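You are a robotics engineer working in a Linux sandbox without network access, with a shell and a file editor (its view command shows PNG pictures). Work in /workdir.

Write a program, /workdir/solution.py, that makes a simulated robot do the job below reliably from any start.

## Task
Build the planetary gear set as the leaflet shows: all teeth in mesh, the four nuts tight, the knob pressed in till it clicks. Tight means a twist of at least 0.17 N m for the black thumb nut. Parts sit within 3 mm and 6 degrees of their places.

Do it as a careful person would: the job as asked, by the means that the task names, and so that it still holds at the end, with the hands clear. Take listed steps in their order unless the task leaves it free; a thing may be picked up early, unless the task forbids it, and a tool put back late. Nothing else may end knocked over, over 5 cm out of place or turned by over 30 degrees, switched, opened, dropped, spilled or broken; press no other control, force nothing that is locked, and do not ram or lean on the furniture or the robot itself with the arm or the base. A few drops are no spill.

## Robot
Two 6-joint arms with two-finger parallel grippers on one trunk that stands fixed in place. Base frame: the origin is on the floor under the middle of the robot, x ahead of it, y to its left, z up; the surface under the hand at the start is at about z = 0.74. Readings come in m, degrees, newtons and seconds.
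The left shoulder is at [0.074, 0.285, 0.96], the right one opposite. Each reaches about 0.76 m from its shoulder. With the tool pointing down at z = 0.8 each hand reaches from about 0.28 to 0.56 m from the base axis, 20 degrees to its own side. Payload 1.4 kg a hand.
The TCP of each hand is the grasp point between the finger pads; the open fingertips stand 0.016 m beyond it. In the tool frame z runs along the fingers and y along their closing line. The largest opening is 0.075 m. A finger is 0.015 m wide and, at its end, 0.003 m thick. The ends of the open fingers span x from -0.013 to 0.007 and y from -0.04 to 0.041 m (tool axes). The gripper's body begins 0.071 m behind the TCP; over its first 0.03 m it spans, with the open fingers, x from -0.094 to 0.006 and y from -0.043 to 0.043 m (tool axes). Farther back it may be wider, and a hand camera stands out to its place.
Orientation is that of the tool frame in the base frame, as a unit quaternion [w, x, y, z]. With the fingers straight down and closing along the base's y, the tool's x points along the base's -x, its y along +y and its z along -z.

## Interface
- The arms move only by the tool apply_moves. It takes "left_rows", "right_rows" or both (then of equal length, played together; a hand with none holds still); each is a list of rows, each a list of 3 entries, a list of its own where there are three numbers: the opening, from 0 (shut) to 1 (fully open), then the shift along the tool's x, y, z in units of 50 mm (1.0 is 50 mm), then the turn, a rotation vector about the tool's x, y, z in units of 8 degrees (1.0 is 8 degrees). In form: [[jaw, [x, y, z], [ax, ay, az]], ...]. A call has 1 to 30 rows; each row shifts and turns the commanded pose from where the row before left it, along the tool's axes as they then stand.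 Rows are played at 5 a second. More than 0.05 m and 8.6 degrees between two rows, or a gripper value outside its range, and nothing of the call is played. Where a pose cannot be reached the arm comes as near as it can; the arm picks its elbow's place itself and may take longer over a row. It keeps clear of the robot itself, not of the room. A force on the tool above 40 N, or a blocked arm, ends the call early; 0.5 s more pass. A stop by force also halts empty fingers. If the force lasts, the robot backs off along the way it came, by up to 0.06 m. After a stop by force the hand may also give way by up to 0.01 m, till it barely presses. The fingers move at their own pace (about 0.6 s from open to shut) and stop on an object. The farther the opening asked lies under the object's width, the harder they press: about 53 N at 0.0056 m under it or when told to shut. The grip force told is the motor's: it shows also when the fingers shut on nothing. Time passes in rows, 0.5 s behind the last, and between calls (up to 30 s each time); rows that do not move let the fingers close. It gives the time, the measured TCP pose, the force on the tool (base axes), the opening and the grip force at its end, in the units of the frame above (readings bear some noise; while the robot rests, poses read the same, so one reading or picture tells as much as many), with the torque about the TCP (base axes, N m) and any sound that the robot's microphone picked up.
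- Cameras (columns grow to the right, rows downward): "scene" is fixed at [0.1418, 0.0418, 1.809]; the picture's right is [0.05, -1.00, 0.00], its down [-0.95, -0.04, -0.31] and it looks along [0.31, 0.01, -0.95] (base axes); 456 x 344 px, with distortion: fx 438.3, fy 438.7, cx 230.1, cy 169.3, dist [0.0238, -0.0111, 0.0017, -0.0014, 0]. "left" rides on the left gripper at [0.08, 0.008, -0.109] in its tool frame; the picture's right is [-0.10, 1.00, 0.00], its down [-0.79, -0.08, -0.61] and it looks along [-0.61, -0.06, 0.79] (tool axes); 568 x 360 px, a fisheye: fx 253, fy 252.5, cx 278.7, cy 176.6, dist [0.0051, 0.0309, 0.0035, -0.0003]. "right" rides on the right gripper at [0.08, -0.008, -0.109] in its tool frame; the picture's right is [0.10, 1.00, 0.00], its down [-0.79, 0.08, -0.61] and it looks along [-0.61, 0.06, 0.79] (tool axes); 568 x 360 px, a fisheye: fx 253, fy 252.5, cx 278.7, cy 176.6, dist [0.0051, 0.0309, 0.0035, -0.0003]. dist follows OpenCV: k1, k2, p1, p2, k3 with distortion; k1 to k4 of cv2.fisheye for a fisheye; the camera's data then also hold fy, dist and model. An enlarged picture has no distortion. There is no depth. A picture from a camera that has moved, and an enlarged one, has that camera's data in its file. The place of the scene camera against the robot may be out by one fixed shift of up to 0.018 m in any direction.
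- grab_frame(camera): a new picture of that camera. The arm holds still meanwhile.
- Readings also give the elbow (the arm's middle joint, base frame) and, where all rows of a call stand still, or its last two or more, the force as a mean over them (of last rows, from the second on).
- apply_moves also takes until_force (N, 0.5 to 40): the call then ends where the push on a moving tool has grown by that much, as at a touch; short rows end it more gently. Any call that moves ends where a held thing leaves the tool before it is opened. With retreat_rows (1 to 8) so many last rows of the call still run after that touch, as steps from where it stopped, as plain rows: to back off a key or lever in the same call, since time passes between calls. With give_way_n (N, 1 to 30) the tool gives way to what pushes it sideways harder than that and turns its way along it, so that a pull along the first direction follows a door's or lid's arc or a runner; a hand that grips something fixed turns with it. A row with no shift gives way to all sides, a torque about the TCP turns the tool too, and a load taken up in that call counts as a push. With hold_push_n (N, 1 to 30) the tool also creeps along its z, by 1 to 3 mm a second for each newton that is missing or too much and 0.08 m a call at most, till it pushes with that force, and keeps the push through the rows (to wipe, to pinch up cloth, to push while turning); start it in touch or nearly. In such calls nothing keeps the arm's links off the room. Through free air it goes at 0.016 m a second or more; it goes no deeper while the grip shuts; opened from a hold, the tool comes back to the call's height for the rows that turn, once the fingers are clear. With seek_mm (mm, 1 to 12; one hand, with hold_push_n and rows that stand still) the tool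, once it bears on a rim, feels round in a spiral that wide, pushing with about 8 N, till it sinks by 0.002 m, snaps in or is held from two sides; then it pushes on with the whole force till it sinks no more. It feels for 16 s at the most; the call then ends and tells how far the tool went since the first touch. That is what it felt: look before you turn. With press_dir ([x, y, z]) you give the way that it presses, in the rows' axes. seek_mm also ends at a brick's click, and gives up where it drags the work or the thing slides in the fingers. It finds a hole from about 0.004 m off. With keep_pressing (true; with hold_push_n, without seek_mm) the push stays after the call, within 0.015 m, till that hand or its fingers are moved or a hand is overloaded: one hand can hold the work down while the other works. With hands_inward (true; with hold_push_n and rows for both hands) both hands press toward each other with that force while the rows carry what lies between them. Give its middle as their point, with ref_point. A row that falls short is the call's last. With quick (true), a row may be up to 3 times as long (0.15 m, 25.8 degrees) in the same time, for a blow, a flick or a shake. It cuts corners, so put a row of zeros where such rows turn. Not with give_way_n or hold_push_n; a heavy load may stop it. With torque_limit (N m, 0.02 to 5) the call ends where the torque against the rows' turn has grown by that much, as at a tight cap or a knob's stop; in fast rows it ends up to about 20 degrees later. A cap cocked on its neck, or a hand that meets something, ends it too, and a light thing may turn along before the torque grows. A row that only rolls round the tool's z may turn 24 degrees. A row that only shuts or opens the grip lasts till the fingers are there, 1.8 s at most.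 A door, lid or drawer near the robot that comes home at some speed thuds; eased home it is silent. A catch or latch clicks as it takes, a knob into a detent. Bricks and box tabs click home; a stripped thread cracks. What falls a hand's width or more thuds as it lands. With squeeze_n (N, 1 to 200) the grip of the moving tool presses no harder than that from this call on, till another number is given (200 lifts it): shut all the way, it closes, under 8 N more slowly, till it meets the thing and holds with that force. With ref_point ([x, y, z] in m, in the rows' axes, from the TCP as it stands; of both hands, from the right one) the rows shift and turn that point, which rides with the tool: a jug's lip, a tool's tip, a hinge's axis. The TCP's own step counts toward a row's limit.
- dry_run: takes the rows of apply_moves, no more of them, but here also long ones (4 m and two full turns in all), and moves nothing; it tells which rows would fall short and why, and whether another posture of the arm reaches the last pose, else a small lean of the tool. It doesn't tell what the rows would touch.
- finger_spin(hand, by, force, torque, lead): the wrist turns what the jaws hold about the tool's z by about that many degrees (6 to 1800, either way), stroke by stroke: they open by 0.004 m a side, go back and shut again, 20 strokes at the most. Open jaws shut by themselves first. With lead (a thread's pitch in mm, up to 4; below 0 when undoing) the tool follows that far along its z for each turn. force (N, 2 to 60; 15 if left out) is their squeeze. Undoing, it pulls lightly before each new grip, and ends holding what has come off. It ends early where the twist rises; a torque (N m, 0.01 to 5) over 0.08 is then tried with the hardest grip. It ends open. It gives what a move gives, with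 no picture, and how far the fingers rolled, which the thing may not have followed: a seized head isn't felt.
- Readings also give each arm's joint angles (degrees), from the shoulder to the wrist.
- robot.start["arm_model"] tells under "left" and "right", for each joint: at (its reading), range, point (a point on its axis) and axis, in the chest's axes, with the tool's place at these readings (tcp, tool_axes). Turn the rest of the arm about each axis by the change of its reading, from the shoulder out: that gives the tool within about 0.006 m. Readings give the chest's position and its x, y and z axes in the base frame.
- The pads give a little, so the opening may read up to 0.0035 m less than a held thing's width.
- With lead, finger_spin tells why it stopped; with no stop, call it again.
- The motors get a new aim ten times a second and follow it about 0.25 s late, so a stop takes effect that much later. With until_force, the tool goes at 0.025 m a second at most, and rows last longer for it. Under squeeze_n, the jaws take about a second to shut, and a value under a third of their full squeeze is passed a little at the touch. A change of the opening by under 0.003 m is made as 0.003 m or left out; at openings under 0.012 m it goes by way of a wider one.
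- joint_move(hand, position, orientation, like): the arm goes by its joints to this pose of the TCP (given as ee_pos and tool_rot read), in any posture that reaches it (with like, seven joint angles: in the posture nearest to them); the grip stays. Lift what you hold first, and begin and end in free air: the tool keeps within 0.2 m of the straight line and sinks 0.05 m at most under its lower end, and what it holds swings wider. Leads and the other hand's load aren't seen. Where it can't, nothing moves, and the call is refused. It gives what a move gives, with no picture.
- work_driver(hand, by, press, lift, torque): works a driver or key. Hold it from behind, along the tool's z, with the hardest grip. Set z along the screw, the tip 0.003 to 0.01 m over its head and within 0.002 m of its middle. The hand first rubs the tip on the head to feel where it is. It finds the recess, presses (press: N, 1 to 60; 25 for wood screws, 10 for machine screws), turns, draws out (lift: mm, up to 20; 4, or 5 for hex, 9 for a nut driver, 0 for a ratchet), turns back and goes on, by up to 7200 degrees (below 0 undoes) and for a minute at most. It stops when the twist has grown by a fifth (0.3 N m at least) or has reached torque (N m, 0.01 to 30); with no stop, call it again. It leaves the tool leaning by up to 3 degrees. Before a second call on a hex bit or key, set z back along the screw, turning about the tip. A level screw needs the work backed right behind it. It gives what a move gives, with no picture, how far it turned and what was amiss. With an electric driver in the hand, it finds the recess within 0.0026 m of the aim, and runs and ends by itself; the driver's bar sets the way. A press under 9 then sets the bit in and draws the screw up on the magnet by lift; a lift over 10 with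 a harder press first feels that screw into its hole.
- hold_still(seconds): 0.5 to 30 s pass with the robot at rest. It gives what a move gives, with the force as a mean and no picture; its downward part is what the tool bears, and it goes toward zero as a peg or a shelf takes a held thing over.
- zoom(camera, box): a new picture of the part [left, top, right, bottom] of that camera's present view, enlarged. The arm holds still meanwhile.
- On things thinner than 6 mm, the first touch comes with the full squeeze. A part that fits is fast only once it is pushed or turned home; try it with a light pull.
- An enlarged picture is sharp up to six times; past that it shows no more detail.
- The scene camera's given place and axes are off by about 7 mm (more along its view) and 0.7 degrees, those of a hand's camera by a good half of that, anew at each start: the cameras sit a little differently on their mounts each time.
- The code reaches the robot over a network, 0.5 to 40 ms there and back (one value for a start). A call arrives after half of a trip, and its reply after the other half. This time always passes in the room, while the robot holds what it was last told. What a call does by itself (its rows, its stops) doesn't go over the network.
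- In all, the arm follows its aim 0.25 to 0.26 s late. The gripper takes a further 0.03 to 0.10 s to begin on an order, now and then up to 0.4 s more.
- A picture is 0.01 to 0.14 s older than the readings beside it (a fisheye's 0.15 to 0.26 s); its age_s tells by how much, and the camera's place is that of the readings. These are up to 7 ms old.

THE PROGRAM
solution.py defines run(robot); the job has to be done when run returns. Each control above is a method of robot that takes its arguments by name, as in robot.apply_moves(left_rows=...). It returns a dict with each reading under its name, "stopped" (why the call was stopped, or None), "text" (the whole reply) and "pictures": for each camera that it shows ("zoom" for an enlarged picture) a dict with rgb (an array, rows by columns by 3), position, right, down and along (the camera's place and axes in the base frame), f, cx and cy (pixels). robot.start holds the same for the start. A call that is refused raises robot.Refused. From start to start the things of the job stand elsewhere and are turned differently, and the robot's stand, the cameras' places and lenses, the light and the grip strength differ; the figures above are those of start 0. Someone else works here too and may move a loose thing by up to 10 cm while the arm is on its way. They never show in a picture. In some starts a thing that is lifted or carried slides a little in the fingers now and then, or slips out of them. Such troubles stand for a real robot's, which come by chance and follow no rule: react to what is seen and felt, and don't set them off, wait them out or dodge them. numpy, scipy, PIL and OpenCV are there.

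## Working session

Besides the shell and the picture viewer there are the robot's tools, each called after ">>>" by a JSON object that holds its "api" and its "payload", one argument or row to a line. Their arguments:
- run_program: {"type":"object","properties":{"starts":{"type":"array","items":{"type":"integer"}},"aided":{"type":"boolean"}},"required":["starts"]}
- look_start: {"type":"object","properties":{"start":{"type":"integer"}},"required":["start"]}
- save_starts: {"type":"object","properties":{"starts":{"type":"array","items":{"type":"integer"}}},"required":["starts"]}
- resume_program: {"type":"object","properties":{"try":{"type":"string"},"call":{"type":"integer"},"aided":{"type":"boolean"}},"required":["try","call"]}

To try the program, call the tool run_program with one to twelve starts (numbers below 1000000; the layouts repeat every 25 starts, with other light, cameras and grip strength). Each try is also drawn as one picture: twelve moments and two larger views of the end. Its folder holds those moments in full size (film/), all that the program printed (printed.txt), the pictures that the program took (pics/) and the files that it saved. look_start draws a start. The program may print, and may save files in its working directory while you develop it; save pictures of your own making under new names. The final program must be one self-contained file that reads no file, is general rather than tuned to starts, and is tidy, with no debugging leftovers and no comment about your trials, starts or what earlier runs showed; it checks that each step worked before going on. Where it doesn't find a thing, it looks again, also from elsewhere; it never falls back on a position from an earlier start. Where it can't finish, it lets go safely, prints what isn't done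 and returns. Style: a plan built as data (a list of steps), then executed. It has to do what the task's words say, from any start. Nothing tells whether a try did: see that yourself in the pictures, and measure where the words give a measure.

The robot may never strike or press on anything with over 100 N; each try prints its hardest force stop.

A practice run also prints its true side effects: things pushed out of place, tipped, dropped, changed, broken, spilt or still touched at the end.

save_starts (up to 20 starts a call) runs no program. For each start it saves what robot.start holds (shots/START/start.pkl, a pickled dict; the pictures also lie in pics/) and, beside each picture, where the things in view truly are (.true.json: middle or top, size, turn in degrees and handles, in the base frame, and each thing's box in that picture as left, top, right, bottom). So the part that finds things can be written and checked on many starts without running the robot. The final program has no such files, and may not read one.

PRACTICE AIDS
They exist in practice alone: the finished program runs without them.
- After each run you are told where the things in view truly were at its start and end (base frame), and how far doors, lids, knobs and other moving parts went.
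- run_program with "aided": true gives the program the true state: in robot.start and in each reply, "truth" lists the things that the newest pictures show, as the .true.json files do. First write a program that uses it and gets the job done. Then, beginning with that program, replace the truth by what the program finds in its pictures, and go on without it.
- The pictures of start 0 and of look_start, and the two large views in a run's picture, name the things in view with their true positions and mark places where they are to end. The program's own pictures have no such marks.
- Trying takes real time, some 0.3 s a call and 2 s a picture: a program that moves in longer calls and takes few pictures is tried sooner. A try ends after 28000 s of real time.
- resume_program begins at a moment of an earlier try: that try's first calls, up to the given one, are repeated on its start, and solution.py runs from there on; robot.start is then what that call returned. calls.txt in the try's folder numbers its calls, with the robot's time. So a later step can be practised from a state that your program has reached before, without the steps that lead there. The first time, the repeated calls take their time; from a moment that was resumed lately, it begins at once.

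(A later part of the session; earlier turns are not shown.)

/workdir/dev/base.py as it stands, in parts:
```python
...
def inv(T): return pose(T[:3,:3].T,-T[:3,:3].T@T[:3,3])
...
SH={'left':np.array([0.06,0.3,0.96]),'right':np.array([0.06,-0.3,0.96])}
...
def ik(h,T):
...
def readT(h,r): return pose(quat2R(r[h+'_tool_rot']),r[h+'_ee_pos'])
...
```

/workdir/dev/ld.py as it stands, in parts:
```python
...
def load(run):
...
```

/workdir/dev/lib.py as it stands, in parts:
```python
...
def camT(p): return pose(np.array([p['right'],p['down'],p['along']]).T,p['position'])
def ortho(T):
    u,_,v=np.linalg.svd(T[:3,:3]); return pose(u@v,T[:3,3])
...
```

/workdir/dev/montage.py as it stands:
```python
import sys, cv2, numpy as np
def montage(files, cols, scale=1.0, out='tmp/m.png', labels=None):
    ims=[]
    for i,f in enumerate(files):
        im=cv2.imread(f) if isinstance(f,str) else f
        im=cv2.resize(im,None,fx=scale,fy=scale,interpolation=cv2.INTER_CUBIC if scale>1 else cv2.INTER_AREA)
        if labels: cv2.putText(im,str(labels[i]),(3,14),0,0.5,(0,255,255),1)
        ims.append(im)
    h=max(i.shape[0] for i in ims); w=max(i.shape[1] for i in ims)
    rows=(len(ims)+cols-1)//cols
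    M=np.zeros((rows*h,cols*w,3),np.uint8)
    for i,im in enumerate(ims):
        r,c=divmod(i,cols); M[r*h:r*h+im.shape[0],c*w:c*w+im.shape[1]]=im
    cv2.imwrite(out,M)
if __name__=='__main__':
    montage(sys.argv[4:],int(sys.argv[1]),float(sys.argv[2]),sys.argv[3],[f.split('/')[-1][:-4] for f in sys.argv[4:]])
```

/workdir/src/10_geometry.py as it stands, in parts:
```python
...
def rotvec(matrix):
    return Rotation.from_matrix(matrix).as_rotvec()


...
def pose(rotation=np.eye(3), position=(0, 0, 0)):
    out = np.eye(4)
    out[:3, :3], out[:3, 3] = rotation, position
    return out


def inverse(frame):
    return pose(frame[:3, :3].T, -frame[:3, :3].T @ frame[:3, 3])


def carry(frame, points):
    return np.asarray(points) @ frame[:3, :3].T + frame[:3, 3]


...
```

```bash
cd /workdir && cat src/30_vision.py dev/base.py dev/ld.py dev/lib.py
```

```text
# ---------------------------------------------------------------- pictures and model fitting

CHROMA = {"blue": (0.15, 0.28, 0.57), "orange": (0.62, 0.27, 0.11), "yellow": (0.54, 0.42, 0.04),
          "brass": (0.48, 0.36, 0.16), "green": (0.21, 0.52, 0.27), "red": (0.68, 0.17, 0.15)}


def likeness(rgb, colour):
    """0 to 1: how much of a part's colour there is in each pixel, whatever its brightness."""
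    total = rgb.sum(-1, keepdims=True)
    chroma = (rgb - total / 3) / (total + 12)
    wanted = np.array(CHROMA[colour], np.float32) - np.float32(1 / 3)
    along = chroma @ (wanted / (wanted @ wanted))
    across = norm(chroma - along[..., None] * wanted) / norm(wanted)
    return np.clip(along, 0, 1) * np.exp(-(across / (0.1 + 0.25 * np.clip(along, 0, 2))) ** 2)


class View:
    """A picture with its lens and its camera's pose."""

    def __init__(self, picture, frame):
        self.rgb, self.frame = np.asarray(picture["rgb"], np.float32), frame
        self.focal = np.array([picture["f"], picture.get("fy", picture["f"])])
        self.centre = np.array([picture["cx"], picture["cy"]])
        self.bend = np.array(picture["dist"]) if picture.get("model") == "fisheye" else None
        self.blurs = {}

    @property
    def eye(self):
        return self.frame[:3, 3]

    def stretch(self, angle):
        return angle * (1 + np.polyval(np.r_[self.bend[::-1], 0], angle ** 2))

    def project(self, points):
        local = (np.asarray(points) - self.eye) @ self.frame[:3, :3]
        if self.bend is None:
            return self.centre + self.focal * local[..., :2] / np.maximum(local[..., 2:], 1e-4)
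        radius = norm(local[..., :2])[..., None] + 1e-12
        angle = np.minimum(np.arctan2(radius, local[..., 2:]), 1.6)
        return self.centre + self.focal * local[..., :2] / radius * self.stretch(angle)

    def rays(self, pixels):
        plane = (np.asarray(pixels, float) - self.centre) / self.focal
        radius = norm(plane)[..., None] + 1e-12
        angles = np.linspace(0, 1.6, 400)
        angle = np.arctan(radius) if self.bend is None else np.interp(radius, self.stretch(angles), angles)
        return np.concatenate([plane / radius * np.sin(angle), np.cos(angle)], -1) @ self.frame[:3, :3].T

    def on_level(self, pixels, height):
        rays = self.rays(pixels)
        return self.eye + rays * ((height - self.eye[2]) / np.minimum(rays[..., 2:], -0.02))

    def covers(self, pixels, margin=2):
        return ((pixels >= margin) & (pixels < np.array(self.rgb.shape[1::-1]) - 1 - margin)).all(-1)

    def sample(self, pixels, blur):
        if blur not in self.blurs:
            self.blurs[blur] = cv2.GaussianBlur(self.rgb, (0, 0), blur)
        grid = np.asarray(pixels, np.float32)
        return cv2.remap(self.blurs[blur], grid[..., 0], grid[..., 1], cv2.INTER_LINEAR, borderMode=cv2.BORDER_REPLICATE)


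def first_hits(eye, rays, things):
    """The distance along each ray to the nearest of the things, and the colour there."""
    distance, colour = np.full(len(rays), np.inf), np.full(len(rays), "none", "U8")
    for shape, frame in things:
        local_eye, local_rays = carry(inverse(frame), eye), rays @ frame[:3, :3]
        for piece in shape.pieces:
            found = piece.hit(local_eye, local_rays)
            colour[found < distance] = piece.colour
            distance = np.minimum(distance, found)
    return distance, colour


def visible_edges(view, shape, frame, others, limit=700):
    """Edge points of a model that the camera sees, with their direction and the colours on both sides."""
    eye = carry(inverse(frame), view.eye)
    found = []
    for piece in shape.pieces:
        if piece.edges is None:
            continue
        points, tangents, first, second, lengths = piece.edges
        sight = unit(points - eye)
        a, b = (first * sight).sum(1) < 0, (second * sight).sum(1) < 0
        outline = a != b
        keep = outline | (a & b & ((first * second).sum(1) < 0.8))
        side = np.cross(tangents[keep], sight[keep])
        outward = unit(side) * np.where(((first + second)[keep] * side).sum(1) < 0, -1, 1)[:, None]
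        found.append((points[keep], outward, outline[keep], lengths[keep] * norm(side), np.full(keep.sum(), piece.colour, "U8")))
    points, outward, outline, lengths, colour = (np.concatenate(column) for column in zip(*found))
    some = np.flatnonzero(view.covers(view.project(carry(frame, points)), 4))
    if len(some) > 2 * limit:
        some = some[np.linspace(0, len(some) - 1, 2 * limit).astype(int)]
    sight = carry(frame, points[some] + outward[some] * outline[some, None] * 0.4 * MM) - view.eye
    distance, behind = first_hits(view.eye, unit(sight), [(shape, frame), *others])
    seen = distance > norm(sight) - 1.2 * MM
    behind = np.where(outline[some], behind, colour[some])[seen]
    some = some[seen]
    return points[some], outward[some], lengths[some], colour[some], behind


class Profiles:
    """The picture's edge strength across each visible model edge."""

    def __init__(self, view, shape, frame, others, reach):
        self.view = view
        self.points, outward, lengths, colour, behind = visible_edges(view, shape, frame, others)
        self.count = len(self.points)
        if self.count < 5:
            return
        self.pixels = view.project(carry(frame, self.points))
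        across = view.project(carry(frame, self.points + outward * 0.1 * MM)) - self.pixels
        self.normals, self.scale = unit(across), norm(across) / (0.1 * MM)
        self.step = max(0.75, round(reach * np.median(self.scale) / 14 * 2) / 2)
        self.offsets = np.arange(-18, 19) * self.step
        line = self.pixels[:, None] + self.normals[:, None] * self.offsets[:, None]
        aside = self.normals[:, None, ::-1] * [1, -1] * 1.5
        rgb = sum(view.sample(line + k * aside, max(0.8, self.step * 0.8)) for k in (-1, 0, 1)) / 3
        self.slope = norm(np.roll(rgb, -1, 1) - np.roll(rgb, 1, 1))
        inner, outer = np.roll(rgb, 3, 1), np.roll(rgb, -3, 1)
        level = (inner + outer).mean(-1) / 2 + 20
        strength = np.sqrt(np.clip((self.slope - 2) / level, 0, 1))
        self.sure = (colour != behind) & np.isin(colour, [*CHROMA, "black"])
        for name in set(colour[self.sure]):
            rows = self.sure & (colour == name)
            if name == "black":
                drop = np.log((outer[rows].mean(-1) + 8) / (inner[rows].mean(-1) + 8)) / 0.6
                drop *= np.clip(2 * (rgb[rows].mean(-1).min(1, keepdims=True) + 12) / (inner[rows].mean(-1) + 12) - 0.5, 0, 1)
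            else:
                drop = (likeness(inner[rows], name) - likeness(outer[rows], name)) / 0.5
            strength[rows] *= np.clip(drop, 0, 1)
        peak = (self.slope >= np.roll(self.slope, 1, 1)) & (self.slope > np.roll(self.slope, -1, 1))
        peak[:, :3] = peak[:, -3:] = False
        self.strength = strength * peak * view.covers(line)
        before, after = np.roll(self.slope, 1, 1), np.roll(self.slope, -1, 1)
        self.places = self.offsets + self.step * 0.5 * (after - before) / np.maximum(2 * self.slope - before - after, 1e-6)
        self.weights = lengths / lengths.mean() * np.where(self.sure, 1.0, 0.4 if reach < 2.5 * MM else 0.03)

    def match(self, frame, width):
        """Each point's distance in pixels to the likeliest picture edge, and that edge's strength."""
        moved = ((self.view.project(carry(frame, self.points)) - self.pixels) * self.normals).sum(1)
        gaps = self.places - moved[:, None]
        votes = self.strength * np.exp(-0.5 * (gaps / np.maximum(width * self.scale, 0.8)[:, None]) ** 2)
        best = np.arange(self.count), votes.argmax(1)
        return gaps[best], np.minimum(votes[best] / 0.35, 1)

    def jacobian(self, frame, pivot):
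        world = carry(frame, self.points)
        here = self.view.project(world)
        slope = np.stack([((self.view.project(world + axis * 1e-5) - here) * self.normals).sum(1) / 1e-5 for axis in np.eye(3)], 1)
        return np.hstack([slope, np.cross(world - pivot, slope)])


@dataclass
class Fit:
    frame: np.ndarray
    score: float = 0.0
    seen: float = 0.0
    information: np.ndarray = field(default_factory=lambda: np.zeros((6, 6)))


def fit_shape(views, shape, guess, others=(), reaches=(4, 2, 1, 0.6), shift=20 * MM, turn=30 * DEG, prior=None):
    """Refines a part's pose until its edges lie on those of the pictures.

    reaches: how far, in mm, each pass looks for edges. shift and turn: how far the pose may stray from
    the prior, for all axes or for each. The score is the share of the outline that was matched.
    """
    prior = guess if prior is None else prior
    stiffness = np.r_[np.ones(3) / shift, np.ones(3) / turn] ** 2
    fit = Fit(guess)
    for reach in reaches:
        sets = [Profiles(view, shape, fit.frame, others, reach * MM) for view in views]
        sets = [edges for edges in sets if edges.count >= 5]
        if not sets:
            return Fit(fit.frame)
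        for width in reach * MM * np.array([0.6, 0.45, 0.3, 0.2]):
            pivot = carry(fit.frame, shape.middle)
            stray = np.r_[pivot - carry(prior, shape.middle), rotvec(fit.frame[:3, :3] @ prior[:3, :3].T)]
            fit.information, pull = np.zeros((6, 6)), -stiffness * stray
            for edges in sets:
                gaps, votes = edges.match(fit.frame, width)
                jacobian = edges.jacobian(fit.frame, pivot)
                weights = edges.weights * votes / (8 * np.maximum(width * edges.scale, 0.8) ** 2)
                fit.information += jacobian.T @ (jacobian * weights[:, None])
                pull += jacobian.T @ (weights * gaps)
            step = np.linalg.solve(fit.information + np.diag(stiffness), pull)
            fit.frame = shifted(turned(fit.frame, rot(step[3:]), pivot), step[:3])
    votes = np.concatenate([edges.match(fit.frame, 0.2 * MM)[1] for edges in sets])
    weights = np.concatenate([edges.weights * np.where(edges.sure, 1.0, 0.25) for edges in sets])
    fit.score, fit.seen = float(votes @ weights / weights.sum()), float(weights.sum())
    return fit


import numpy as np, cv2, pickle, time
from scipy.spatial.transform import Rotation as Rot
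np.set_printoptions(precision=4,suppress=True,linewidth=170)
def rotv(v): return Rot.from_rotvec(v).as_matrix()
def logr(R): return Rot.from_matrix(R).as_rotvec()
def pose(R,p):
    T=np.eye(4); T[:3,:3]=R; T[:3,3]=p; return T
def inv(T): return pose(T[:3,:3].T,-T[:3,:3].T@T[:3,3])
def quat2R(q): return Rot.from_quat([q[1],q[2],q[3],q[0]]).as_matrix()
def Rz(a): return rotv([0,0,a])
def Ry(a): return rotv([0,a,0])
def Rx(a): return rotv([a,0,0])
D=np.pi/180
DOWN=np.diag([-1.,1,-1])
SH={'left':np.array([0.06,0.3,0.96]),'right':np.array([0.06,-0.3,0.96])}
L2,L3,A3,L4,L5,XO=0.264,np.hypot(0.245,0.06),np.arctan2(0.06,0.245),0.074,0.1663,0.044
def fk(h,q):
    T=pose(Rz(q[0]),SH[h])@pose(Ry(q[1]),[0.02,0,0])@pose(Ry(q[2]-np.pi/2),[0,0,L2])@pose(Ry(q[3]),[0.245,0,0.06])
    T=T@pose(Rz(-q[4]),[L4,0,0])@pose(Rx(q[5]),[0,0,0])@pose(Ry(np.pi/2),[L5,0,-XO])
    return T
def ik(h,T):
    R=T[:3,:3]; W=T[:3,3]-L5*R[:,2]-XO*R[:,0]-SH[h]
    q1=np.arctan2(W[1],W[0]); R=Rz(-q1)@R; z=R[:,2]
    q5=-np.arcsin(z[1]); pit=np.arctan2(-z[2],z[0])
    r=np.hypot(W[0],W[1])-0.02-L4*np.cos(pit); u=W[2]+L4*np.sin(pit)
    d=np.hypot(r,u); c=(L2**2+d*d-L3**2)/(2*L2*d)
    if abs(c)>1: return None
    q2=np.arctan2(r,u)-np.arccos(c)
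    fa=np.arctan2(-(u-L2*np.cos(q2)),r-L2*np.sin(q2))+A3
    q3=fa-q2+np.pi/2; q4=pit-fa
    M=(Ry(pit)@Rz(-q5)).T@R@Ry(-np.pi/2)
    return np.array([q1,q2,q3,q4,q5,np.arctan2(M[2,1],M[1,1])])
def joints(h,r):
    a=np.array(r[h+'_joint angles'])[[0,1,3,4,5,6]]-[0,0,0,0,90,0]
    if h=='left': a=a*[-1,1,1,1,-1,-1]
    return a*D
def readT(h,r): return pose(quat2R(r[h+'_tool_rot']),r[h+'_ee_pos'])
def aim(p,az=0,lean=0):
    return pose(Rz(az*D)@Ry(-lean*D)@DOWN,p)
def camT(p): return pose(np.array([p['right'],p['down'],p['along']]).T,p['position'])
class Log:
    def __init__(s,robot):
        s.r=robot; s.log=[('start',{},s.strip(robot.start))]; s.last=robot.start
        s.cmd={h:readT(h,robot.start) for h in SH}; s.jaw={h:1.0 for h in SH}
    def strip(s,r):
        r=dict(r); r['pictures']={c:{k:v for k,v in p.items() if k!='rgb'} for c,p in r.get('pictures',{}).items()}; return r
    def call(s,name,**kw):
        t=time.time(); r=getattr(s.r,name)(**kw)
        e=s.strip(r); e['cmd']={h:s.cmd[h].copy() for h in SH}; e['wall']=time.time()-t
        s.log.append((name,kw,e))
        if 'left_ee_pos' in r: s.last=r
        return r
    def save(s): pickle.dump(s.log,open('log.pkl','wb'))
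    def rows(s,h,T,step=0.03,turn=6,n=None):
        A=s.cmd[h]; dr=logr(A[:3,:3].T@T[:3,:3]); dp=T[:3,3]-A[:3,3]
        n=n or max(1,int(np.ceil(max(np.linalg.norm(dp)/step,np.linalg.norm(dr)/(turn*D)))))
        rows=[]
        for i in range(n):
            R=A[:3,:3]@rotv(dr*i/n)
            rows.append([s.jaw[h],(R.T@dp/n/0.05).tolist(),(dr/n/(8*D)).tolist()])
        return rows
    def go(s,h,T,step=0.03,turn=6,n=None,wait=0,**kw):
        rows=s.rows(h,T,step,turn,n)+[[s.jaw[h],[0,0,0],[0,0,0]]]*wait
        s.cmd[h]=T.copy()
        for i in range(0,len(rows),30):
            r=s.call('apply_moves',**{h+'_rows':rows[i:i+30]},**kw)
            if r['stopped']: print('STOP',r['stopped']); break
        return r
    def grip(s,h,jaw,n=1,**kw):
        s.jaw[h]=jaw
        return s.call('apply_moves',**{h+'_rows':[[jaw,[0,0,0],[0,0,0]]]*n},**kw)
    def show(s,h,tag=''):
        r=s.last; T=readT(h,r); C=s.cmd[h]; qc=ik(h,C); qm=ik(h,T)
        print(tag,'t',r['t'],'p',T[:3,3],'dp',((T[:3,3]-C[:3,3])*1e3).round(1),'dq',None if qc is None or qm is None else ((qm-qc)/D).round(2),'q',(joints(h,r)/D).round(1),'F',r[h+'_contact_force'],'M',r[h+'_torque'],'w',r[h+'_grip_width'],r[h+'_finger_force'])
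def proj(p,X):
    c=(np.atleast_2d(X)-p['position'])@np.array([p['right'],p['down'],p['along']]).T
    if p.get('model')=='fisheye':
        r=np.hypot(c[:,0],c[:,1]); th=np.arctan2(r,c[:,2]); k=p['dist']
        td=th*(1+k[0]*th**2+k[1]*th**4+k[2]*th**6+k[3]*th**8)
        return np.c_[p['cx']+p['f']*td*c[:,0]/r,p['cy']+p['fy']*td*c[:,1]/r]
    return np.c_[p['cx']+p['f']*c[:,0]/c[:,2],p['cy']+p.get('fy',p['f'])*c[:,1]/c[:,2]]
def azim(h,X): return np.degrees(np.arctan2(X[1]-SH[h][1],X[0]-SH[h][0]))
def look(L,cam,X,size):
    if cam=='scene': p=L.r.start['pictures']['scene'] if 'scene' in L.r.start.get('pictures',{}) else L.call('grab_frame',camera=cam)['pictures'][cam]
    else:
        p=dict(HC); T=readT(cam,L.last)@CAM[cam]; p.update(position=T[:3,3],right=T[:3,0],down=T[:3,1],along=T[:3,2])
    u=proj(p,np.array(X))[0]; d=np.linalg.norm(np.array(X)-p['position']); s=p['f']*size/d/2
    W,H=(456,344) if cam=='scene' else (568,360)
    b=[int(max(0,u[0]-s)),int(max(0,u[1]-s)),int(min(W,u[0]+s)),int(min(H,u[1]+s))]
    return L.call('zoom',camera=cam,box=b)['pictures']['zoom']
HC=dict(f=253.,fy=252.5,cx=278.7,cy=176.6,dist=[0.0051,0.0309,0.0035,-0.0003],model='fisheye')
CAM={}
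def setcam(start):
    for h in SH: CAM[h]=inv(readT(h,start))@camT(start['pictures'][h])
    HC.update({k:start['pictures']['left'][k] for k in HC})
import sys,glob,json,pickle,os; sys.path.insert(0,'/workdir/dev')
from base import *
def load(run):
    log=pickle.load(open(run+'/log.pkl','rb'))
    fs=sorted(f for f in glob.glob(run+'/pics/*.png') if not os.path.basename(f).startswith('000_'))
    pics=[]; last=log[0][2]; k=0
    for name,kw,r in log[1:]:
        if 'left_ee_pos' in r: last=r
        for c,p in r['pictures'].items():
            p=dict(p); p['file']=fs[k]; k+=1; p['rgb']=cv2.imread(p['file'])[:,:,::-1].copy(); p['read']=last; p['cam']=kw['camera']; p['kw']=kw; pics.append(p)
    return log,pics
import glob,sys,os,pickle,json,time
for _f in sorted(glob.glob('/workdir/src/*.py')): exec(compile(open(_f).read(),_f,'exec'))
np.set_printoptions(precision=4,suppress=True,linewidth=170)
sys.path.insert(0,'/workdir/dev')
from montage import montage
def camT(p): return pose(np.array([p['right'],p['down'],p['along']]).T,p['position'])
def ortho(T):
    u,_,v=np.linalg.svd(T[:3,:3]); return pose(u@v,T[:3,3])
def draw(view,things,others=(),scale=1,flip=True,text=None):
    im=np.clip(view.rgb[:,:,::-1]*1.2,0,255).astype(np.uint8).copy()
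    im=cv2.resize(im,None,fx=scale,fy=scale,interpolation=cv2.INTER_CUBIC)
    for k,(shape,frame) in enumerate(things):
        oth=[t for j,t in enumerate(things) if j!=k]+list(others)
        P,o,l,c,b=visible_edges(view,shape,frame,oth,3000)
        for u,s in zip((view.project(carry(frame,P))+0.5)*scale-0.5,c!=b):
            cv2.circle(im,(int(u[0]*16),int(u[1]*16)),12,(0,255,0) if s else (255,255,0),-1,cv2.LINE_AA,4)
    im=im[::-1,::-1].copy() if flip else im
    if text: cv2.putText(im,text,(3,im.shape[0]-8),0,0.55,(0,255,255),1,cv2.LINE_AA)
    return im
```

View /workdir/start0/pics/000_scene.png

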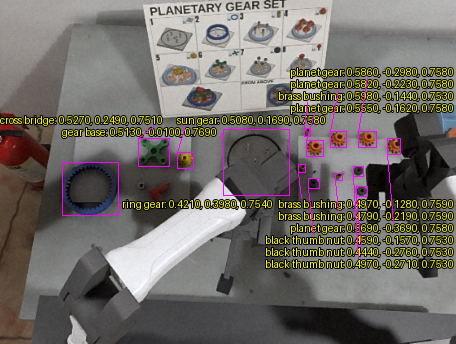

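```bash
cd /workdir && cat dev/t_base.py dev/t_shapes.py dev/opt_shapes.py dev/montage.py; sed -n '/^def run/,$p' solution.py; cat shots/0/pics/000_scene.true.json | head -c 2500; ls runs/008_start0 shots/0 shots/0/pics
```

```text
from lib import *
import ld
from opt_shapes import optimise,pics
shape=make('base'); items=[]
for i in list(range(2,38))+list(range(58,94)):
    v=View(pics[i],ortho(camT(pics[i])))
    fs=[fit_shape([v],shape,pose(rz(57*DEG),np.array([0.408,0.03,0.74])+d),reaches=(14,9,5,3,2,1),turn=3*DEG) for d in ([0,0,0],[0.01,0,0],[-0.01,0,0],[0,0.01,0],[0,-0.01,0])]
    f=max(fs,key=lambda f:f.score)
    items.append(['base',v,f.frame,f.score,i])
print(np.round([i[3] for i in items],2))
sub=[i[:3] for i in sorted(items,key=lambda i:-i[3])[:30:3]]
optimise('base',sub,[n for n in PAR['base'] if n not in ()],rounds=(0.6,0.3,0.15,0.1))
shape=make('base'); out={}
for n,v,F,s,i in items:
    f=fit_shape([v],shape,F,reaches=(3,2,1,0.7,0.7)); out[i]=(f.frame,f.score)
print(np.round([o[1] for o in out.values()],2))
pickle.dump(out,open('/workdir/tmp/basefits.pkl','wb'))
montage([draw(v,[(shape,out[i][0])]) for n,v,F,s,i in items[::12]],3,1,'/workdir/tmp/m.png')
from lib import *
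import ld
log,pics=ld.load('/workdir/runs/008_start0')
sets=dict(ring=(range(38,43),[0.421,0.398,0.746]),knob=(range(43,48),None),bridge=(range(48,53),[0.527,0.249,0.746]),sun=(range(53,58),[0.508,0.169,0.746]),nut=(range(94,99),[0.459,-0.157,0.746]),bushing=(range(99,104),[0.479,-0.219,0.746]),planet=(range(104,109),[0.555,-0.162,0.746]))
def blobc(v,shape):
    if shape.colour=='black': m=(cv2.GaussianBlur(v.rgb.mean(-1),(0,0),2)<50)
    else: m=likeness(cv2.GaussianBlur(v.rgb,(0,0),2),shape.colour)>0.4
    n,l,s,c=cv2.connectedComponentsWithStats(m.astype(np.uint8)); k=1+np.argmax(s[1:,4]/(1+(norm(c[1:]-284)/150)**4))
    return s[k,:2]+s[k,2:4]/2
if __name__=='__main__':
  res={}; ims=[]
  for name,(idx,X) in sets.items():
    shape=make(name)
    for i in idx:
        v=View(pics[i],ortho(camT(pics[i]))); t=time.time()
        c=v.on_level(blobc(v,shape),0.746+min(shape.height/2,0.013))
        if name=='knob': Rs=[rz(a*DEG)@ry(-75*DEG)@rz(b*DEG) for a in range(-60,21,20) for b in (0,13)]
        else: Rs=[rz(a*shape.period/4) for a in range(4 if shape.period else 1)] if name!='bridge' else [rz(a*DEG) for a in range(0,90,10)]
        f=max((fit_shape([v],shape,pose(R,c-R@shape.middle),reaches=(8,5,3,2,1,0.6) if shape.size>0.045 else (4,3,2,1,0.6),turn=10*DEG) for R in Rs),key=lambda f:f.score)
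        res[i]=(name,f.frame); print(name,i,round(f.score,2),f.frame[:3,3],round(tilt(f.frame)/DEG,1),round(spin(f.frame)/DEG,1),round((time.time()-t)/len(Rs),2))
        if i-idx[0] in (1,2) or name=='knob' and i==47: ims.append(draw(v,[(shape,f.frame)]))
  pickle.dump(res,open('/workdir/tmp/shapefits.pkl','wb'))
  montage(ims,5,0.66,'/workdir/tmp/m.png')
from lib import *
import ld
from t_shapes import *
def coarse(v,shape,c,R):
    F=pose(R,c-R@shape.middle)
    for k in range(2):
        u=v.project(carry(F,shape.points)); cc=(u.min(0)+u.max(0))/2
        F=shifted(F,v.on_level(blobc(v,shape),0.755)-v.on_level(cc,0.755))
    return F
def optimise(key,items,names,rounds=(0.3,0.15,0.15,0.07,0.07)):
    def ev(refit=True):
        shapes={n:make(n) for n in set(i[0] for i in items)}; tot=0; fr=[]
        for n,v,F in items:
            f=fit_shape([v],shapes[n],F,reaches=(0.8,)) 
            e=Profiles(v,shapes[n],f.frame,(),0.8*MM); g,w=e.match(f.frame,0.3*MM)
            tot+=(e.weights*w*np.exp(-0.5*(g/np.maximum(e.scale*0.15*MM,0.6))**2)).sum()/e.weights.sum(); fr.append(f.frame)
        return tot/len(items),fr
    for st in rounds:
        for it in items: it[2]=fit_shape([it[1]],make(it[0]),it[2],reaches=(2,1,0.6)).frame
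        best,fr=ev()
        for n in names:
            for sg in (1,-1):
                moved=False
                while True:
                    old=PAR[key][n]; PAR[key][n]=old+sg*st
                    s,f=ev() if PAR[key][n]>0.05 else (0,0)
                    if s>best+2e-4:
                        best=s; moved=True
                        for it,F in zip(items,f): it[2]=F
                    else: PAR[key][n]=old; break
                if moved: break
    print(key,round(best,3),{k:round(v,2) for k,v in PAR[key].items()},flush=True)
if __name__=='__main__':
  out={}
  for key in sys.argv[1:]:
    items=[]
    for name in (['planet','sun'] if key=='gear' else [key]):
        shape=make(name)
        for i in sets[name][0]:
            v=View(pics[i],ortho(camT(pics[i])))
            c=v.on_level(blobc(v,shape),0.746+min(shape.height/2,0.013))
            if name=='knob': Rs=[rz(a*DEG)@ry(-78*DEG)@rz(b*DEG) for a in range(-60,21,20) for b in (0,13)]
            else: Rs=[rz(a*shape.period/4) for a in range(4 if shape.period else 1)] if name!='bridge' else [rz(a*DEG) for a in range(0,90,10)]
            f=max((fit_shape([v],shape,coarse(v,shape,c,R),reaches=(8,5,3,2,1,0.6) if shape.size>0.045 else (4,3,2,1,0.6),turn=5*DEG) for R in Rs),key=lambda f:f.score)
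            items.append([name,v,f.frame])
    fixed=dict(ring=['r','c'],bushing=['r'],nut=['r'],knob=['r'],bridge=['d'],gear=[])[key]
    optimise(key,items,[n for n in PAR[key] if n not in fixed])
    print([(n,F[:3,3].round(4).tolist(),round(tilt(F)/DEG,1)) for n,v,F in items])
    pickle.dump((PAR[key],[draw(v,[(make(n),F)]) for n,v,F in items]),open(f'/workdir/tmp/opt_{key}.pkl','wb'))
import sys, cv2, numpy as np
def montage(files, cols, scale=1.0, out='tmp/m.png', labels=None):
    ims=[]
    for i,f in enumerate(files):
        im=cv2.imread(f) if isinstance(f,str) else f
        im=cv2.resize(im,None,fx=scale,fy=scale,interpolation=cv2.INTER_CUBIC if scale>1 else cv2.INTER_AREA)
        if labels: cv2.putText(im,str(labels[i]),(3,14),0,0.5,(0,255,255),1)
        ims.append(im)
    h=max(i.shape[0] for i in ims); w=max(i.shape[1] for i in ims)
    rows=(len(ims)+cols-1)//cols
    M=np.zeros((rows*h,cols*w,3),np.uint8)
    for i,im in enumerate(ims):
        r,c=divmod(i,cols); M[r*h:r*h+im.shape[0],c*w:c*w+im.shape[1]]=im
    cv2.imwrite(out,M)
if __name__=='__main__':
    montage(sys.argv[4:],int(sys.argv[1]),float(sys.argv[2]),sys.argv[3],[f.split('/')[-1][:-4] for f in sys.argv[4:]])
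def run(robot):
    L=Log(robot); rng=np.random.default_rng(0)
    for h in SH:
        p=L.call('grab_frame',camera=h)['pictures'][h]; CAM[h]=inv(readT(h,L.last))@camT(p)
    B=np.array([0.408,0.03,0.76])
    park={'left':aim([0.30,0.36,0.96]),'right':aim([0.30,-0.32,0.98])}
    for h in SH:
        L.jaw[h]=1; T=park[h]; q=Rot.from_matrix(T[:3,:3]).as_quat()
        r=L.call('joint_move',hand=h,position=T[:3,3].tolist(),orientation=[q[3],q[0],q[1],q[2]]); L.cmd[h]=T.copy(); L.show(h,'jm')
    for h in SH:
        Ts=[]
        while len(Ts)<36:
            az=azim(h,B)+rng.uniform(-85,85)
            T=view(h,B,az,rng.uniform(-20,30),rng.uniform(0.21,0.32),rng.uniform(-20,20),rng.uniform(-0.15,0.05,2))
            if ok(h,T) and T[2,3]>0.835 and T[0,3]>0.25 and (T@CAM[h])[2,3]>0.85 and (T@CAM[h])[0,3]>0.2: Ts.append((az+rng.uniform(-30,30),T))
        for _,T in sorted(Ts,key=lambda a:a[0]):
            L.go(h,T,wait=2); look(L,h,B,0.23)
        parts={'left':[([0.421,0.398,0.755],0.17,0.22),([0.445,0.22,0.755],0.09,0.19),([0.527,0.249,0.755],0.12,0.19),([0.508,0.169,0.76],0.065,0.18)],
               'right':[([0.459,-0.157,0.755],0.06,0.18),([0.479,-0.219,0.757],0.06,0.18),([0.555,-0.162,0.757],0.065,0.18)]}[h]
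        for X,size,dist in parts:
            for da,lean in ((0,-15),(0,10),(0,30),(-50,10),(50,10)):
                for k in range(12):
                    T=view(h,X,azim(h,X)+da,lean+2*k,dist+0.004*k)
                    if ok(h,T) and T[2,3]>0.80:
                        if np.linalg.norm(T[:3,3]-L.cmd[h][:3,3])>0.03:
                            U=L.cmd[h].copy(); U[2,3]=max(U[2,3],0.84); L.go(h,U); U=T.copy(); U[2,3]=max(U[2,3],0.84); L.go(h,U)
                        L.go(h,T,wait=2); look(L,h,X,size); break
        U=L.cmd[h].copy(); U[2,3]=0.88; L.go(h,U); L.go(h,park[h])
    L.save()
{"time_s": 0.0, "things": [{"name": "gear base", "centre": [0.513, -0.01, 0.769], "size": [0.15, 0.15, 0.059], "yaw": -9.0, "tilt": 0, "foot_top_z": [0.74, 0.799], "box": [223, 129, 289, 195]}, {"name": "ring gear", "centre": [0.421, 0.398, 0.754], "size": [0.132, 0.132, 0.016], "yaw": -142.0, "tilt": 0, "foot_top_z": [0.746, 0.762], "box": [62, 162, 118, 215]}, {"name": "sun gear", "centre": [0.508, 0.169, 0.758], "size": [0.041, 0.041, 0.024], "yaw": 133.0, "tilt": 0, "foot_top_z": [0.746, 0.77], "box": [177, 152, 193, 168]}, {"name": "cross bridge", "centre": [0.527, 0.249, 0.751], "size": [0.073, 0.073, 0.01], "yaw": 91.0, "tilt": 0, "foot_top_z": [0.746, 0.756], "box": [138, 138, 169, 166]}, {"name": "brass bushing", "centre": [0.497, -0.128, 0.759], "size": [0.012, 0.012, 0.026], "yaw": 106.0, "tilt": 0, "foot_top_z": [0.746, 0.772], "box": [298, 164, 305, 172]}, {"name": "planet gear", "centre": [0.555, -0.162, 0.758], "size": [0.041, 0.041, 0.024], "yaw": -90.0, "tilt": 0, "foot_top_z": [0.746, 0.77], "box": [306, 140, 323, 156]}, {"name": "brass bushing", "centre": [0.598, -0.144, 0.753], "size": [0.012, 0.012, 0.026], "yaw": 33.0, "tilt": 0, "foot_top_z": [0.74, 0.766],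 "box": [304, 128, 310, 136]}, {"name": "planet gear", "centre": [0.582, -0.223, 0.758], "size": [0.041, 0.041, 0.024], "yaw": -21.0, "tilt": 0, "foot_top_z": [0.746, 0.77], "box": [330, 131, 346, 147]}, {"name": "brass bushing", "centre": [0.524, -0.392, 0.759], "size": [0.012, 0.012, 0.026], "yaw": -174.0, "tilt": 0, "foot_top_z": [0.746, 0.772]}, {"name": "planet gear", "centre": [0.586, -0.298, 0.758], "size": [0.041, 0.041, 0.024], "yaw": -154.0, "tilt": 0, "foot_top_z": [0.746, 0.77], "box": [358, 131, 376, 147]}, {"name": "brass bushing", "centre": [0.479, -0.219, 0.759], "size": [0.012, 0.012, 0.026], "yaw": 120.0, "tilt": 0, "foot_top_z": [0.746, 0.772], "box": [335, 173, 342, 180]}, {"name": "planet gear", "centre": [0.569, -0.369, 0.758], "size": [0.041, 0.041, 0.024], "yaw": 11.0, "tilt": 0, "foot_top_z": [0.746, 0.77], "box": [387, 138, 400, 154]}, {"name": "black thumb nut", "centre": [0.459, -0.157, 0.753], "size": [0.024, 0.024, 0.015], "yaw": 65.0, "tilt": 0, "foot_top_z": [0.746, 0.761], "box": [308, 178, 319, 188]}, {"name": "black thumb nut", "centre": [0.444, -0.276, 0.753], "size": [0.024, 0.024, 0.015], "yaw": 93.0, "tilt": 0, "foot_top_z": [0.746, 0.761], "box": [356, 186, 367, 196]}, {"name": "black thumb nut", "centre": [0.497, -0.271, 0.753], "size": [0.0runs/008_start0:
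calls.txt
film
film.png
log.pkl
pics
printed.txt
solution.py

shots/0:
pics
start.pkl

shots/0/pics:
000_left.json
000_left.png
000_left.true.json
000_right.json
000_right.png
000_right.true.json
000_scene.json
000_scene.png
000_scene.true.json
```

```bash
cd /workdir && cat > dev/kinerr.py <<'EOF'
from lib import *
import ld, base as B
from scipy.optimize import least_squares
log,pics=ld.load('/workdir/runs/008_start0')
fits=pickle.load(open('/workdir/tmp/basefits.pkl','rb'))
def chain(h,q):
    T=pose(np.eye(3),B.SH[h]); out=[]
    out.append((T[:3,3],UP)); T=T@pose(rz(q[0]))
    T=T@pose(np.eye(3),[0.02,0,0]); out.append((T[:3,3],T[:3,1])); T=T@pose(ry(q[1]))
    T=T@pose(np.eye(3),[0,0,0.264]); out.append((T[:3,3],T[:3,1])); T=T@pose(ry(q[2]-np.pi/2))
    T=T@pose(np.eye(3),[0.245,0,0.06]); out.append((T[:3,3],T[:3,1])); T=T@pose(ry(q[3]))
    T=T@pose(np.eye(3),[0.074,0,0]); out.append((T[:3,3],-T[:3,2])); T=T@pose(rz(-q[4]))
    out.append((T[:3,3],T[:3,0])); T=T@pose(rx(q[5]))@pose(ry(np.pi/2),[0.1663,0,-0.044])
    return T,out
def grav(h,q):
    T,J=chain(h,q)
    ms=[(1.47,(J[1][0]+J[2][0])/2,1),(0.98,(J[2][0]+J[3][0])/2,2),(0.47,(J[3][0]+J[4][0])/2,3),(0.4,J[4][0]+J[5][1]*0.02,4),(0.7,carry(T,[-0.03,0,-0.10]),5)]
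    return np.array([sum(np.cross(c-p,[0,0,-9.81*m])@a for m,c,k in ms if k>=j) for j,(p,a) in enumerate(J)])
for h in ('left','right'):
    idx=[i for i in fits if pics[i]['cam']==h]
    D=[]; prev=None
    for i in idx:
        r=pics[i]['read']; Tr=B.readT(h,r); q=B.ik(h,Tr); C=ortho(camT(pics[i]))
        D.append(dict(q=q,Tr=Tr,M=inverse(Tr)@C,rel=inverse(C)@fits[i][0],s=fits[i][1],g=grav(h,q),dir=np.sign(q-prev) if prev is not None else np.zeros(6),lag=B.ik(h,r['cmd'][h])-q)); prev=q
    print(h,'fk check',np.abs([chain(h,d['q'])[0]-d['Tr'] for d in D]).max(), 'g range',np.min([d['g'] for d in D],0),np.max([d['g'] for d in D],0))
    def res(x,mask,raw=False):
        x=x*mask; out=[]
        W=pose(rz(57*DEG+x[0]),[0.408+x[1],0.03+x[2],0.74+x[3]])
        for d in D:
            dq=x[4:10]+x[16:22]*d['g']+x[22:28]*d['dir']+x[28:34]*np.tanh(d['g']/0.1)+x[34:40]*d['q']+x[40:46]*np.sin(2*d['q'])+x[46:52]*np.cos(2*d['q'])
            T=chain(h,d['q']+dq)[0]@d['M']@pose(rot(x[10:13]),x[13:16])@d['rel']
            out.append(np.r_[(T[:3,3]-W[:3,3])/MM,rotvec(T[:3,:3]@W[:3,:3].T)/DEG])
        out=np.array(out)
        if raw: return out
        return np.r_[(out*[1,1,1,3,3,3]).ravel(),x[4:10]/(4*DEG),x[10:13]/(0.5*DEG),x[13:16]/0.005,x[16:]/(3*DEG),x[1:4]/0.001,x[0]/(1*DEG)]
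    for name,sl in (('none',[]),('off',[(4,10)]),('off+cam',[(4,16)]),('+grav',[(4,22)]),('+dir',[(4,28)]),('+grav+sign',[(4,22),(28,34)]),('+grav+scale',[(4,22),(34,40)]),('all',[(4,40)]),('all2',[(4,52)])):
        mask=np.zeros(52); mask[:4]=1
        for a,b in sl: mask[a:b]=1
        s=least_squares(res,np.zeros(52),args=(mask,),loss='soft_l1',f_scale=1.0,x_scale=0.01,max_nfev=12); x=s.x*mask
        o=res(x,mask,True)
        print(name,'rms',np.sqrt((o**2).mean(0)).round(2),'med',np.median(np.abs(o),0).round(2))
        if name in('off+cam','+grav','all'):
            print('  W',(x[0]/DEG).round(2),(x[1:4]/MM).round(1),'off',(x[4:10]/DEG).round(2),'cam',(x[10:13]/DEG).round(2),(x[13:16]/MM).round(1)); print('  grav',(x[16:22]/DEG).round(2),'dir',(x[22:28]/DEG).round(2),'sign',(x[28:34]/DEG).round(2),'scale',(x[34:40]*100).round(2))
EOF
cd dev && OMP_NUM_THREADS=1 OPENBLAS_NUM_THREADS=1 python kinerr.py
```

```text
left fk check 5.551115123125783e-16 g range [ 0.      6.0761  4.6993 -0.2451 -0.2005 -0.0296] [ 0.     12.073   5.3348  0.5499  0.2219  0.0312]
none rms [3.99 3.01 3.28 4.02 0.88 0.52] med [3.06 2.03 2.38 3.95 0.48 0.33]
off rms [1.61 2.53 1.42 0.72 0.58 0.21] med [1.37 1.89 0.84 0.24 0.14 0.15]
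off+cam rms [0.82 1.02 1.1  0.7  0.59 0.2 ] med [0.67 0.53 0.49 0.23 0.17 0.14]
  W -0.41 [-12.1   1.7   1.1] off [-1.34 -0.06  1.53  0.44 -2.68  4.52] cam [-0.1   0.09  0.21] [-2.6 -2.  -3. ]
  grav [-0. -0. -0.  0. -0.  0.] dir [ 0. -0. -0.  0.  0. -0.] sign [ 0.  0.  0. -0.  0. -0.] scale [-0. -0. -0.  0.  0. -0.]
+grav rms [0.63 1.03 0.98 0.65 0.54 0.21] med [0.34 0.66 0.4  0.11 0.24 0.15]
  W 0.0 [-8.6  1.3  0.2] off [-1.11  0.45 -0.34  1.55 -2.65  3.44] cam [-0.17 -0.38  0.97] [-0.9 -5.8  0. ]
  grav [ 0.   -0.    0.04  1.21  0.88 -0.  ] dir [-0. -0. -0.  0. -0.  0.] sign [ 0.  0. -0.  0.  0. -0.] scale [ 0. -0. -0. -0. -0.  0.]
+dir rms [0.55 0.74 1.03 0.64 0.54 0.19] med [0.31 0.44 0.49 0.15 0.21 0.12]
+grav+sign rms [0.58 0.99 1.   0.65 0.54 0.21] med [0.41 0.67 0.44 0.11 0.22 0.14]
+grav+scale rms [0.64 1.01 1.06 0.66 0.55 0.47] med [0.4  0.52 0.46 0.18 0.15 0.34]
all rms [0.51 0.63 1.08 0.63 0.53 0.57] med [0.3  0.44 0.44 0.18 0.21 0.42]
  W 0.75 [-7.1  2.6 -0. ] off [-0.83  0.29 -0.07  0.63 -2.65  2.35] cam [-0.07 -0.94  1.75] [ 1.4 -3.9 -1.8]
  grav [-0.    0.02 -0.    0.37  0.04 -0.03] dir [-0.16 -0.03  0.02 -0.04 -0.09 -0.07] sign [ 0.    0.29 -0.07  0.23  0.16 -0.25] scale [ 0.01 -0.26  0.25  0.82  0.41  0.47]
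all2 rms [0.79 0.87 1.06 0.68 0.63 0.26] med [0.62 0.55 0.41 0.28 0.21 0.13]
right fk check 3.3306690738754696e-16 g range [ 0.      8.0314  4.805  -0.1103 -0.298  -0.0279] [ 0.     11.9445  5.4636  0.7089  0.2741  0.0275]
none rms [3.06 2.7  2.27 2.43 1.12 0.3 ] med [2.21 1.86 1.07 2.28 0.91 0.22]
off rms [1.43 1.32 0.46 0.29 0.25 0.24] med [0.87 0.98 0.32 0.19 0.13 0.17]
off+cam rms [0.77 0.69 0.67 0.19 0.21 0.23] med [0.54 0.52 0.4  0.13 0.09 0.14]
  W -0.24 [-4.4 -2.   0.9] off [-0.37  0.28  0.91  0.94  1.47  2.44] cam [ 0.34 -0.11  0.06] [-0.5 -4.1  4.3]
  grav [ 0.  0. -0. -0. -0.  0.] dir [-0. -0. -0.  0.  0. -0.] sign [-0. -0. -0.  0.  0. -0.] scale [0. 0. 0. 0. 0. 0.]
+grav rms [0.7  0.71 0.69 0.17 0.16 0.23] med [0.39 0.46 0.4  0.1  0.09 0.14]
  W 0.09 [-4.6 -0.5  0. ] off [-0.22  0.46  0.    0.92  1.52  1.38] cam [ 0.36 -0.6   0.87] [ 1.4 -4.7  5.3]
  grav [ 0.   -0.01  0.14  0.34  0.19  0.01] dir [-0.  0.  0. -0.  0.  0.] sign [-0.  0.  0. -0. -0. -0.] scale [-0.  0. -0. -0.  0. -0.]
+dir rms [0.98 1.13 1.16 0.86 0.52 1.17] med [0.7  0.76 0.7  0.49 0.29 1.12]
+grav+sign rms [0.57 0.73 0.7  0.17 0.14 0.23] med [0.41 0.47 0.38 0.09 0.08 0.15]
+grav+scale rms [0.7  0.68 0.64 0.21 0.15 0.22] med [0.4  0.44 0.4  0.1  0.1  0.13]
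all rms [0.66 1.06 0.9  0.69 0.42 0.24] med [0.49 0.7  0.58 0.43 0.25 0.13]
  W 0.56 [-3.3 -1.9  0.7] off [-0.61  0.08  0.03  0.1   0.69  0.59] cam [ 0.24 -0.49  0.34] [ 1.7 -2.6  2. ]
  grav [-0.    0.05  0.19  0.01 -0.01 -0.  ] dir [-0.06 -0.06 -0.    0.05  0.08 -0.03] sign [-0.    0.08  0.03  0.07 -0.02 -0.01] scale [-0.82 -0.11  0.16  0.23 -0.01 -0.09]
all2 rms [0.81 0.95 0.71 0.57 0.37 0.33] med [0.49 0.66 0.5  0.29 0.21 0.26]
```

```bash
cd /workdir && python - <<'EOF'
s=open('dev/kinerr.py').read()
s=s[:s.index("    for name,sl in")]+'''    N=52; n=len(D)
    def solve(mask):
        x=np.zeros(N); act=np.flatnonzero(mask); w=None
        for it in range(3):
            r0=res(x,mask); J=np.array([(res(x+np.eye(N)[k]*1e-5,mask)-r0)/1e-5 for k in act]).T
            dx=np.zeros(len(act))
            for j in range(8):
                r=r0+J@dx; w=np.ones(len(r)); w[:6*n]=1/(1+(r[:6*n]/0.7)**2) if it or j else 1
                w[:6*n]*=4
                dx=-np.linalg.solve(J.T@(J*w[:,None]),J.T@(w*r0))
            x[act]+=dx
        return x,np.sqrt(np.diag(np.linalg.inv(J.T@(J*w[:,None]))))
    for name,sl in (('off+cam',[(4,16)]),('+grav',[(4,22)]),('+dir',[(4,28)]),('+grav+sign',[(4,22),(28,34)]),('+grav+scale',[(4,22),(34,40)]),('all',[(4,40)]),('all2',[(4,52)])):
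        mask=np.zeros(52); mask[:4]=1
        for a,b in sl: mask[a:b]=1
        x,sd=solve(mask)
        o=res(x,mask,True)
        print(name,'rms',np.sqrt((o**2).mean(0)).round(2),'med',np.median(np.abs(o),0).round(2))
        if name in('off+cam','+dir','all'):
            print('  W',(x[0]/DEG).round(2),(x[1:4]/MM).round(1),'off',(x[4:10]/DEG).round(2),'cam',(x[10:13]/DEG).round(2),(x[13:16]/MM).round(1)); print('  grav',(x[16:22]/DEG).round(2),'dir',(x[22:28]/DEG).round(2),'sign',(x[28:34]/DEG).round(2),'scale',(x[34:40]*100).round(2))
        if name=='all': print('  sd',(sd[4:10]/DEG).round(2),(sd[16:22]/DEG).round(2),(sd[22:28]/DEG).round(2),(sd[28:34]/DEG).round(2))
'''
open('dev/kinerr.py','w').write(s)
EOF
cd dev && OMP_NUM_THREADS=1 OPENBLAS_NUM_THREADS=1 python kinerr.py
```

```text
left fk check 5.551115123125783e-16 g range [ 0.      6.0761  4.6993 -0.2451 -0.2005 -0.0296] [ 0.     12.073   5.3348  0.5499  0.2219  0.0312]
off+cam rms [0.98 1.1  1.12 0.71 0.59 0.21] med [0.65 0.7  0.62 0.23 0.18 0.14]
  W 0.21 [-6.8  5.2  0.7] off [-0.52  0.19  1.01  0.64 -2.65  4.69] cam [-0.06  0.06  0.24] [-2.5 -2.5 -2.1]
  grav [0. 0. 0. 0. 0. 0.] dir [0. 0. 0. 0. 0. 0.] sign [0. 0. 0. 0. 0. 0.] scale [0. 0. 0. 0. 0. 0.]
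+grav rms [0.66 1.07 0.95 0.75 0.54 0.2 ] med [0.32 0.67 0.41 0.18 0.16 0.13]
+dir rms [0.66 0.74 1.02 0.71 0.54 0.19] med [0.35 0.4  0.35 0.14 0.14 0.11]
  W 0.41 [-3.   2.3  0.1] off [-0.51  1.77 -1.81  1.5  -2.62  4.48] cam [-0.27  0.17  0.28] [-2.8 -4.6 -1.2]
  grav [ 0.   -0.05  0.15  1.03  0.08 -1.09] dir [-0.19 -0.07 -0.01 -0.   -0.11 -0.1 ] sign [0. 0. 0. 0. 0. 0.] scale [0. 0. 0. 0. 0. 0.]
+grav+sign rms [0.59 1.06 0.92 0.79 0.54 0.2 ] med [0.38 0.48 0.4  0.2  0.15 0.12]
+grav+scale rms [0.63 1.01 1.08 0.69 0.54 0.15] med [0.36 0.52 0.34 0.16 0.17 0.11]
all rms [0.46 0.64 1.09 0.68 0.53 0.16] med [0.18 0.39 0.36 0.11 0.15 0.08]
  W 0.43 [-1.9  1.5  0.4] off [-1.06  1.44 -1.33  0.98 -2.64  4.49] cam [-0.1   0.13  0.25] [-2.6 -3.2 -3.4]
  grav [ 0.   -0.02  0.12  0.14  2.63 -0.13] dir [-0.15 -0.03  0.03 -0.03 -0.08 -0.06] sign [ 0.    0.81 -0.75  0.24 -0.03 -0.85] scale [-1.46 -0.91  0.1   0.54  1.84 -0.3 ]
  sd [0.2  2.44 2.47 0.44 0.04 0.5 ] [3.   0.1  0.14 0.42 1.   2.98] [0.02 0.02 0.02 0.02 0.04 0.04] [3.   2.41 2.42 0.05 0.13 0.39]
all2 rms [0.48 0.61 1.06 0.67 0.53 0.16] med [0.2  0.37 0.41 0.12 0.17 0.06]
right fk check 3.3306690738754696e-16 g range [ 0.      8.0314  4.805  -0.1103 -0.298  -0.0279] [ 0.     11.9445  5.4636  0.7089  0.2741  0.0275]
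off+cam rms [0.82 0.69 0.72 0.18 0.21 0.23] med [0.54 0.48 0.41 0.12 0.08 0.13]
  W -0.4 [-3.  -2.7  0.9] off [-0.53  0.35  0.73  1.05  1.5   2.49] cam [ 0.34 -0.06  0.03] [-0.8 -4.4  4.6]
  grav [0. 0. 0. 0. 0. 0.] dir [0. 0. 0. 0. 0. 0.] sign [0. 0. 0. 0. 0. 0.] scale [0. 0. 0. 0. 0. 0.]
+grav rms [0.71 0.68 0.67 0.18 0.15 0.23] med [0.35 0.33 0.4  0.08 0.09 0.13]
+dir rms [0.52 0.53 0.59 0.19 0.15 0.21] med [0.27 0.22 0.26 0.07 0.08 0.14]
  W -0.4 [-1.2 -1.1  0.4] off [-0.53  1.06 -1.63  1.39  1.52  2.47] cam [ 0.28 -0.02  0.06] [-0.7 -5.1  5.2]
  grav [ 0.   -0.02  0.26  0.5   0.4   0.39] dir [-0.1  -0.06 -0.02 -0.03 -0.02  0.01] sign [0. 0. 0. 0. 0. 0.] scale [0. 0. 0. 0. 0. 0.]
+grav+sign rms [0.59 0.67 0.67 0.19 0.14 0.23] med [0.38 0.34 0.32 0.1  0.06 0.15]
+grav+scale rms [0.78 0.63 0.64 0.17 0.15 0.22] med [0.35 0.35 0.33 0.08 0.1  0.14]
all rms [0.5  0.41 0.61 0.17 0.15 0.22] med [0.28 0.15 0.26 0.09 0.07 0.13]
  W -0.48 [-0.8 -0.6  0.3] off [-0.18  0.96 -1.12  0.81  1.52  2.52] cam [ 0.33 -0.05  0.05] [-0.7 -4.3  4.2]
  grav [ 0.   -0.05  0.18  0.41  0.12 -0.03] dir [-0.09 -0.04 -0.03 -0.03 -0.02  0.01] sign [ 0.    0.54 -0.63  0.11  0.19 -0.13] scale [-0.78  0.45  0.46  0.76  0.56  0.  ]
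  sd [0.23 2.47 2.51 0.43 0.04 0.5 ] [3.   0.14 0.19 0.36 0.87 2.98] [0.02 0.02 0.03 0.03 0.03 0.04] [3.   2.42 2.43 0.05 0.07 0.4 ]
all2 rms [0.28 0.44 0.5  0.19 0.16 0.22] med [0.21 0.24 0.26 0.09 0.07 0.12]
```

```bash
cd /workdir
cd dev && OMP_NUM_THREADS=1 python - <<'EOF'
from lib import *
import ld
log,pics=ld.load('/workdir/runs/006_start0')
for i,p in enumerate(pics): print(i,p['cam'],p['kw'].get('box'),p['read'][p['cam']+'_grip_width'] if p['cam']!='scene' else '',end=' | ')
montage([f'/workdir/shots/{k}/pics/000_right.png' for k in range(25)],5,0.55,'/workdir/tmp/m.png',list(range(25)))
EOF
```

```text
0 left None 0.075 | 1 left [146, 67, 419, 240] 0.075 | 2 left None 0.075 | 3 left [199, 100, 363, 204] 0.075 | 4 left None 0.075 | 5 left [196, 94, 377, 209] 0.075 | 6 left None 0.075 | 7 left [228, 117, 334, 185] 0.075 | 8 left None 0.075 | 9 left [175, 79, 393, 217] 0.075 | 10 left None 0.0 | 11 left [191, 114, 367, 225] 0.0 | 12 left None 0.0221 | 13 left [190, 113, 367, 225] 0.0221 | 14 right None 0.075 | 15 right [224, 122, 331, 190] 0.075 | 16 right None 0.075 | 17 right [220, 122, 328, 191] 0.075 | 18 right None 0.075 | 19 right [223, 120, 325, 185] 0.075 | 20 right None 0.0748 | 21 right [233, 99, 326, 158] 0.0748 | 
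```

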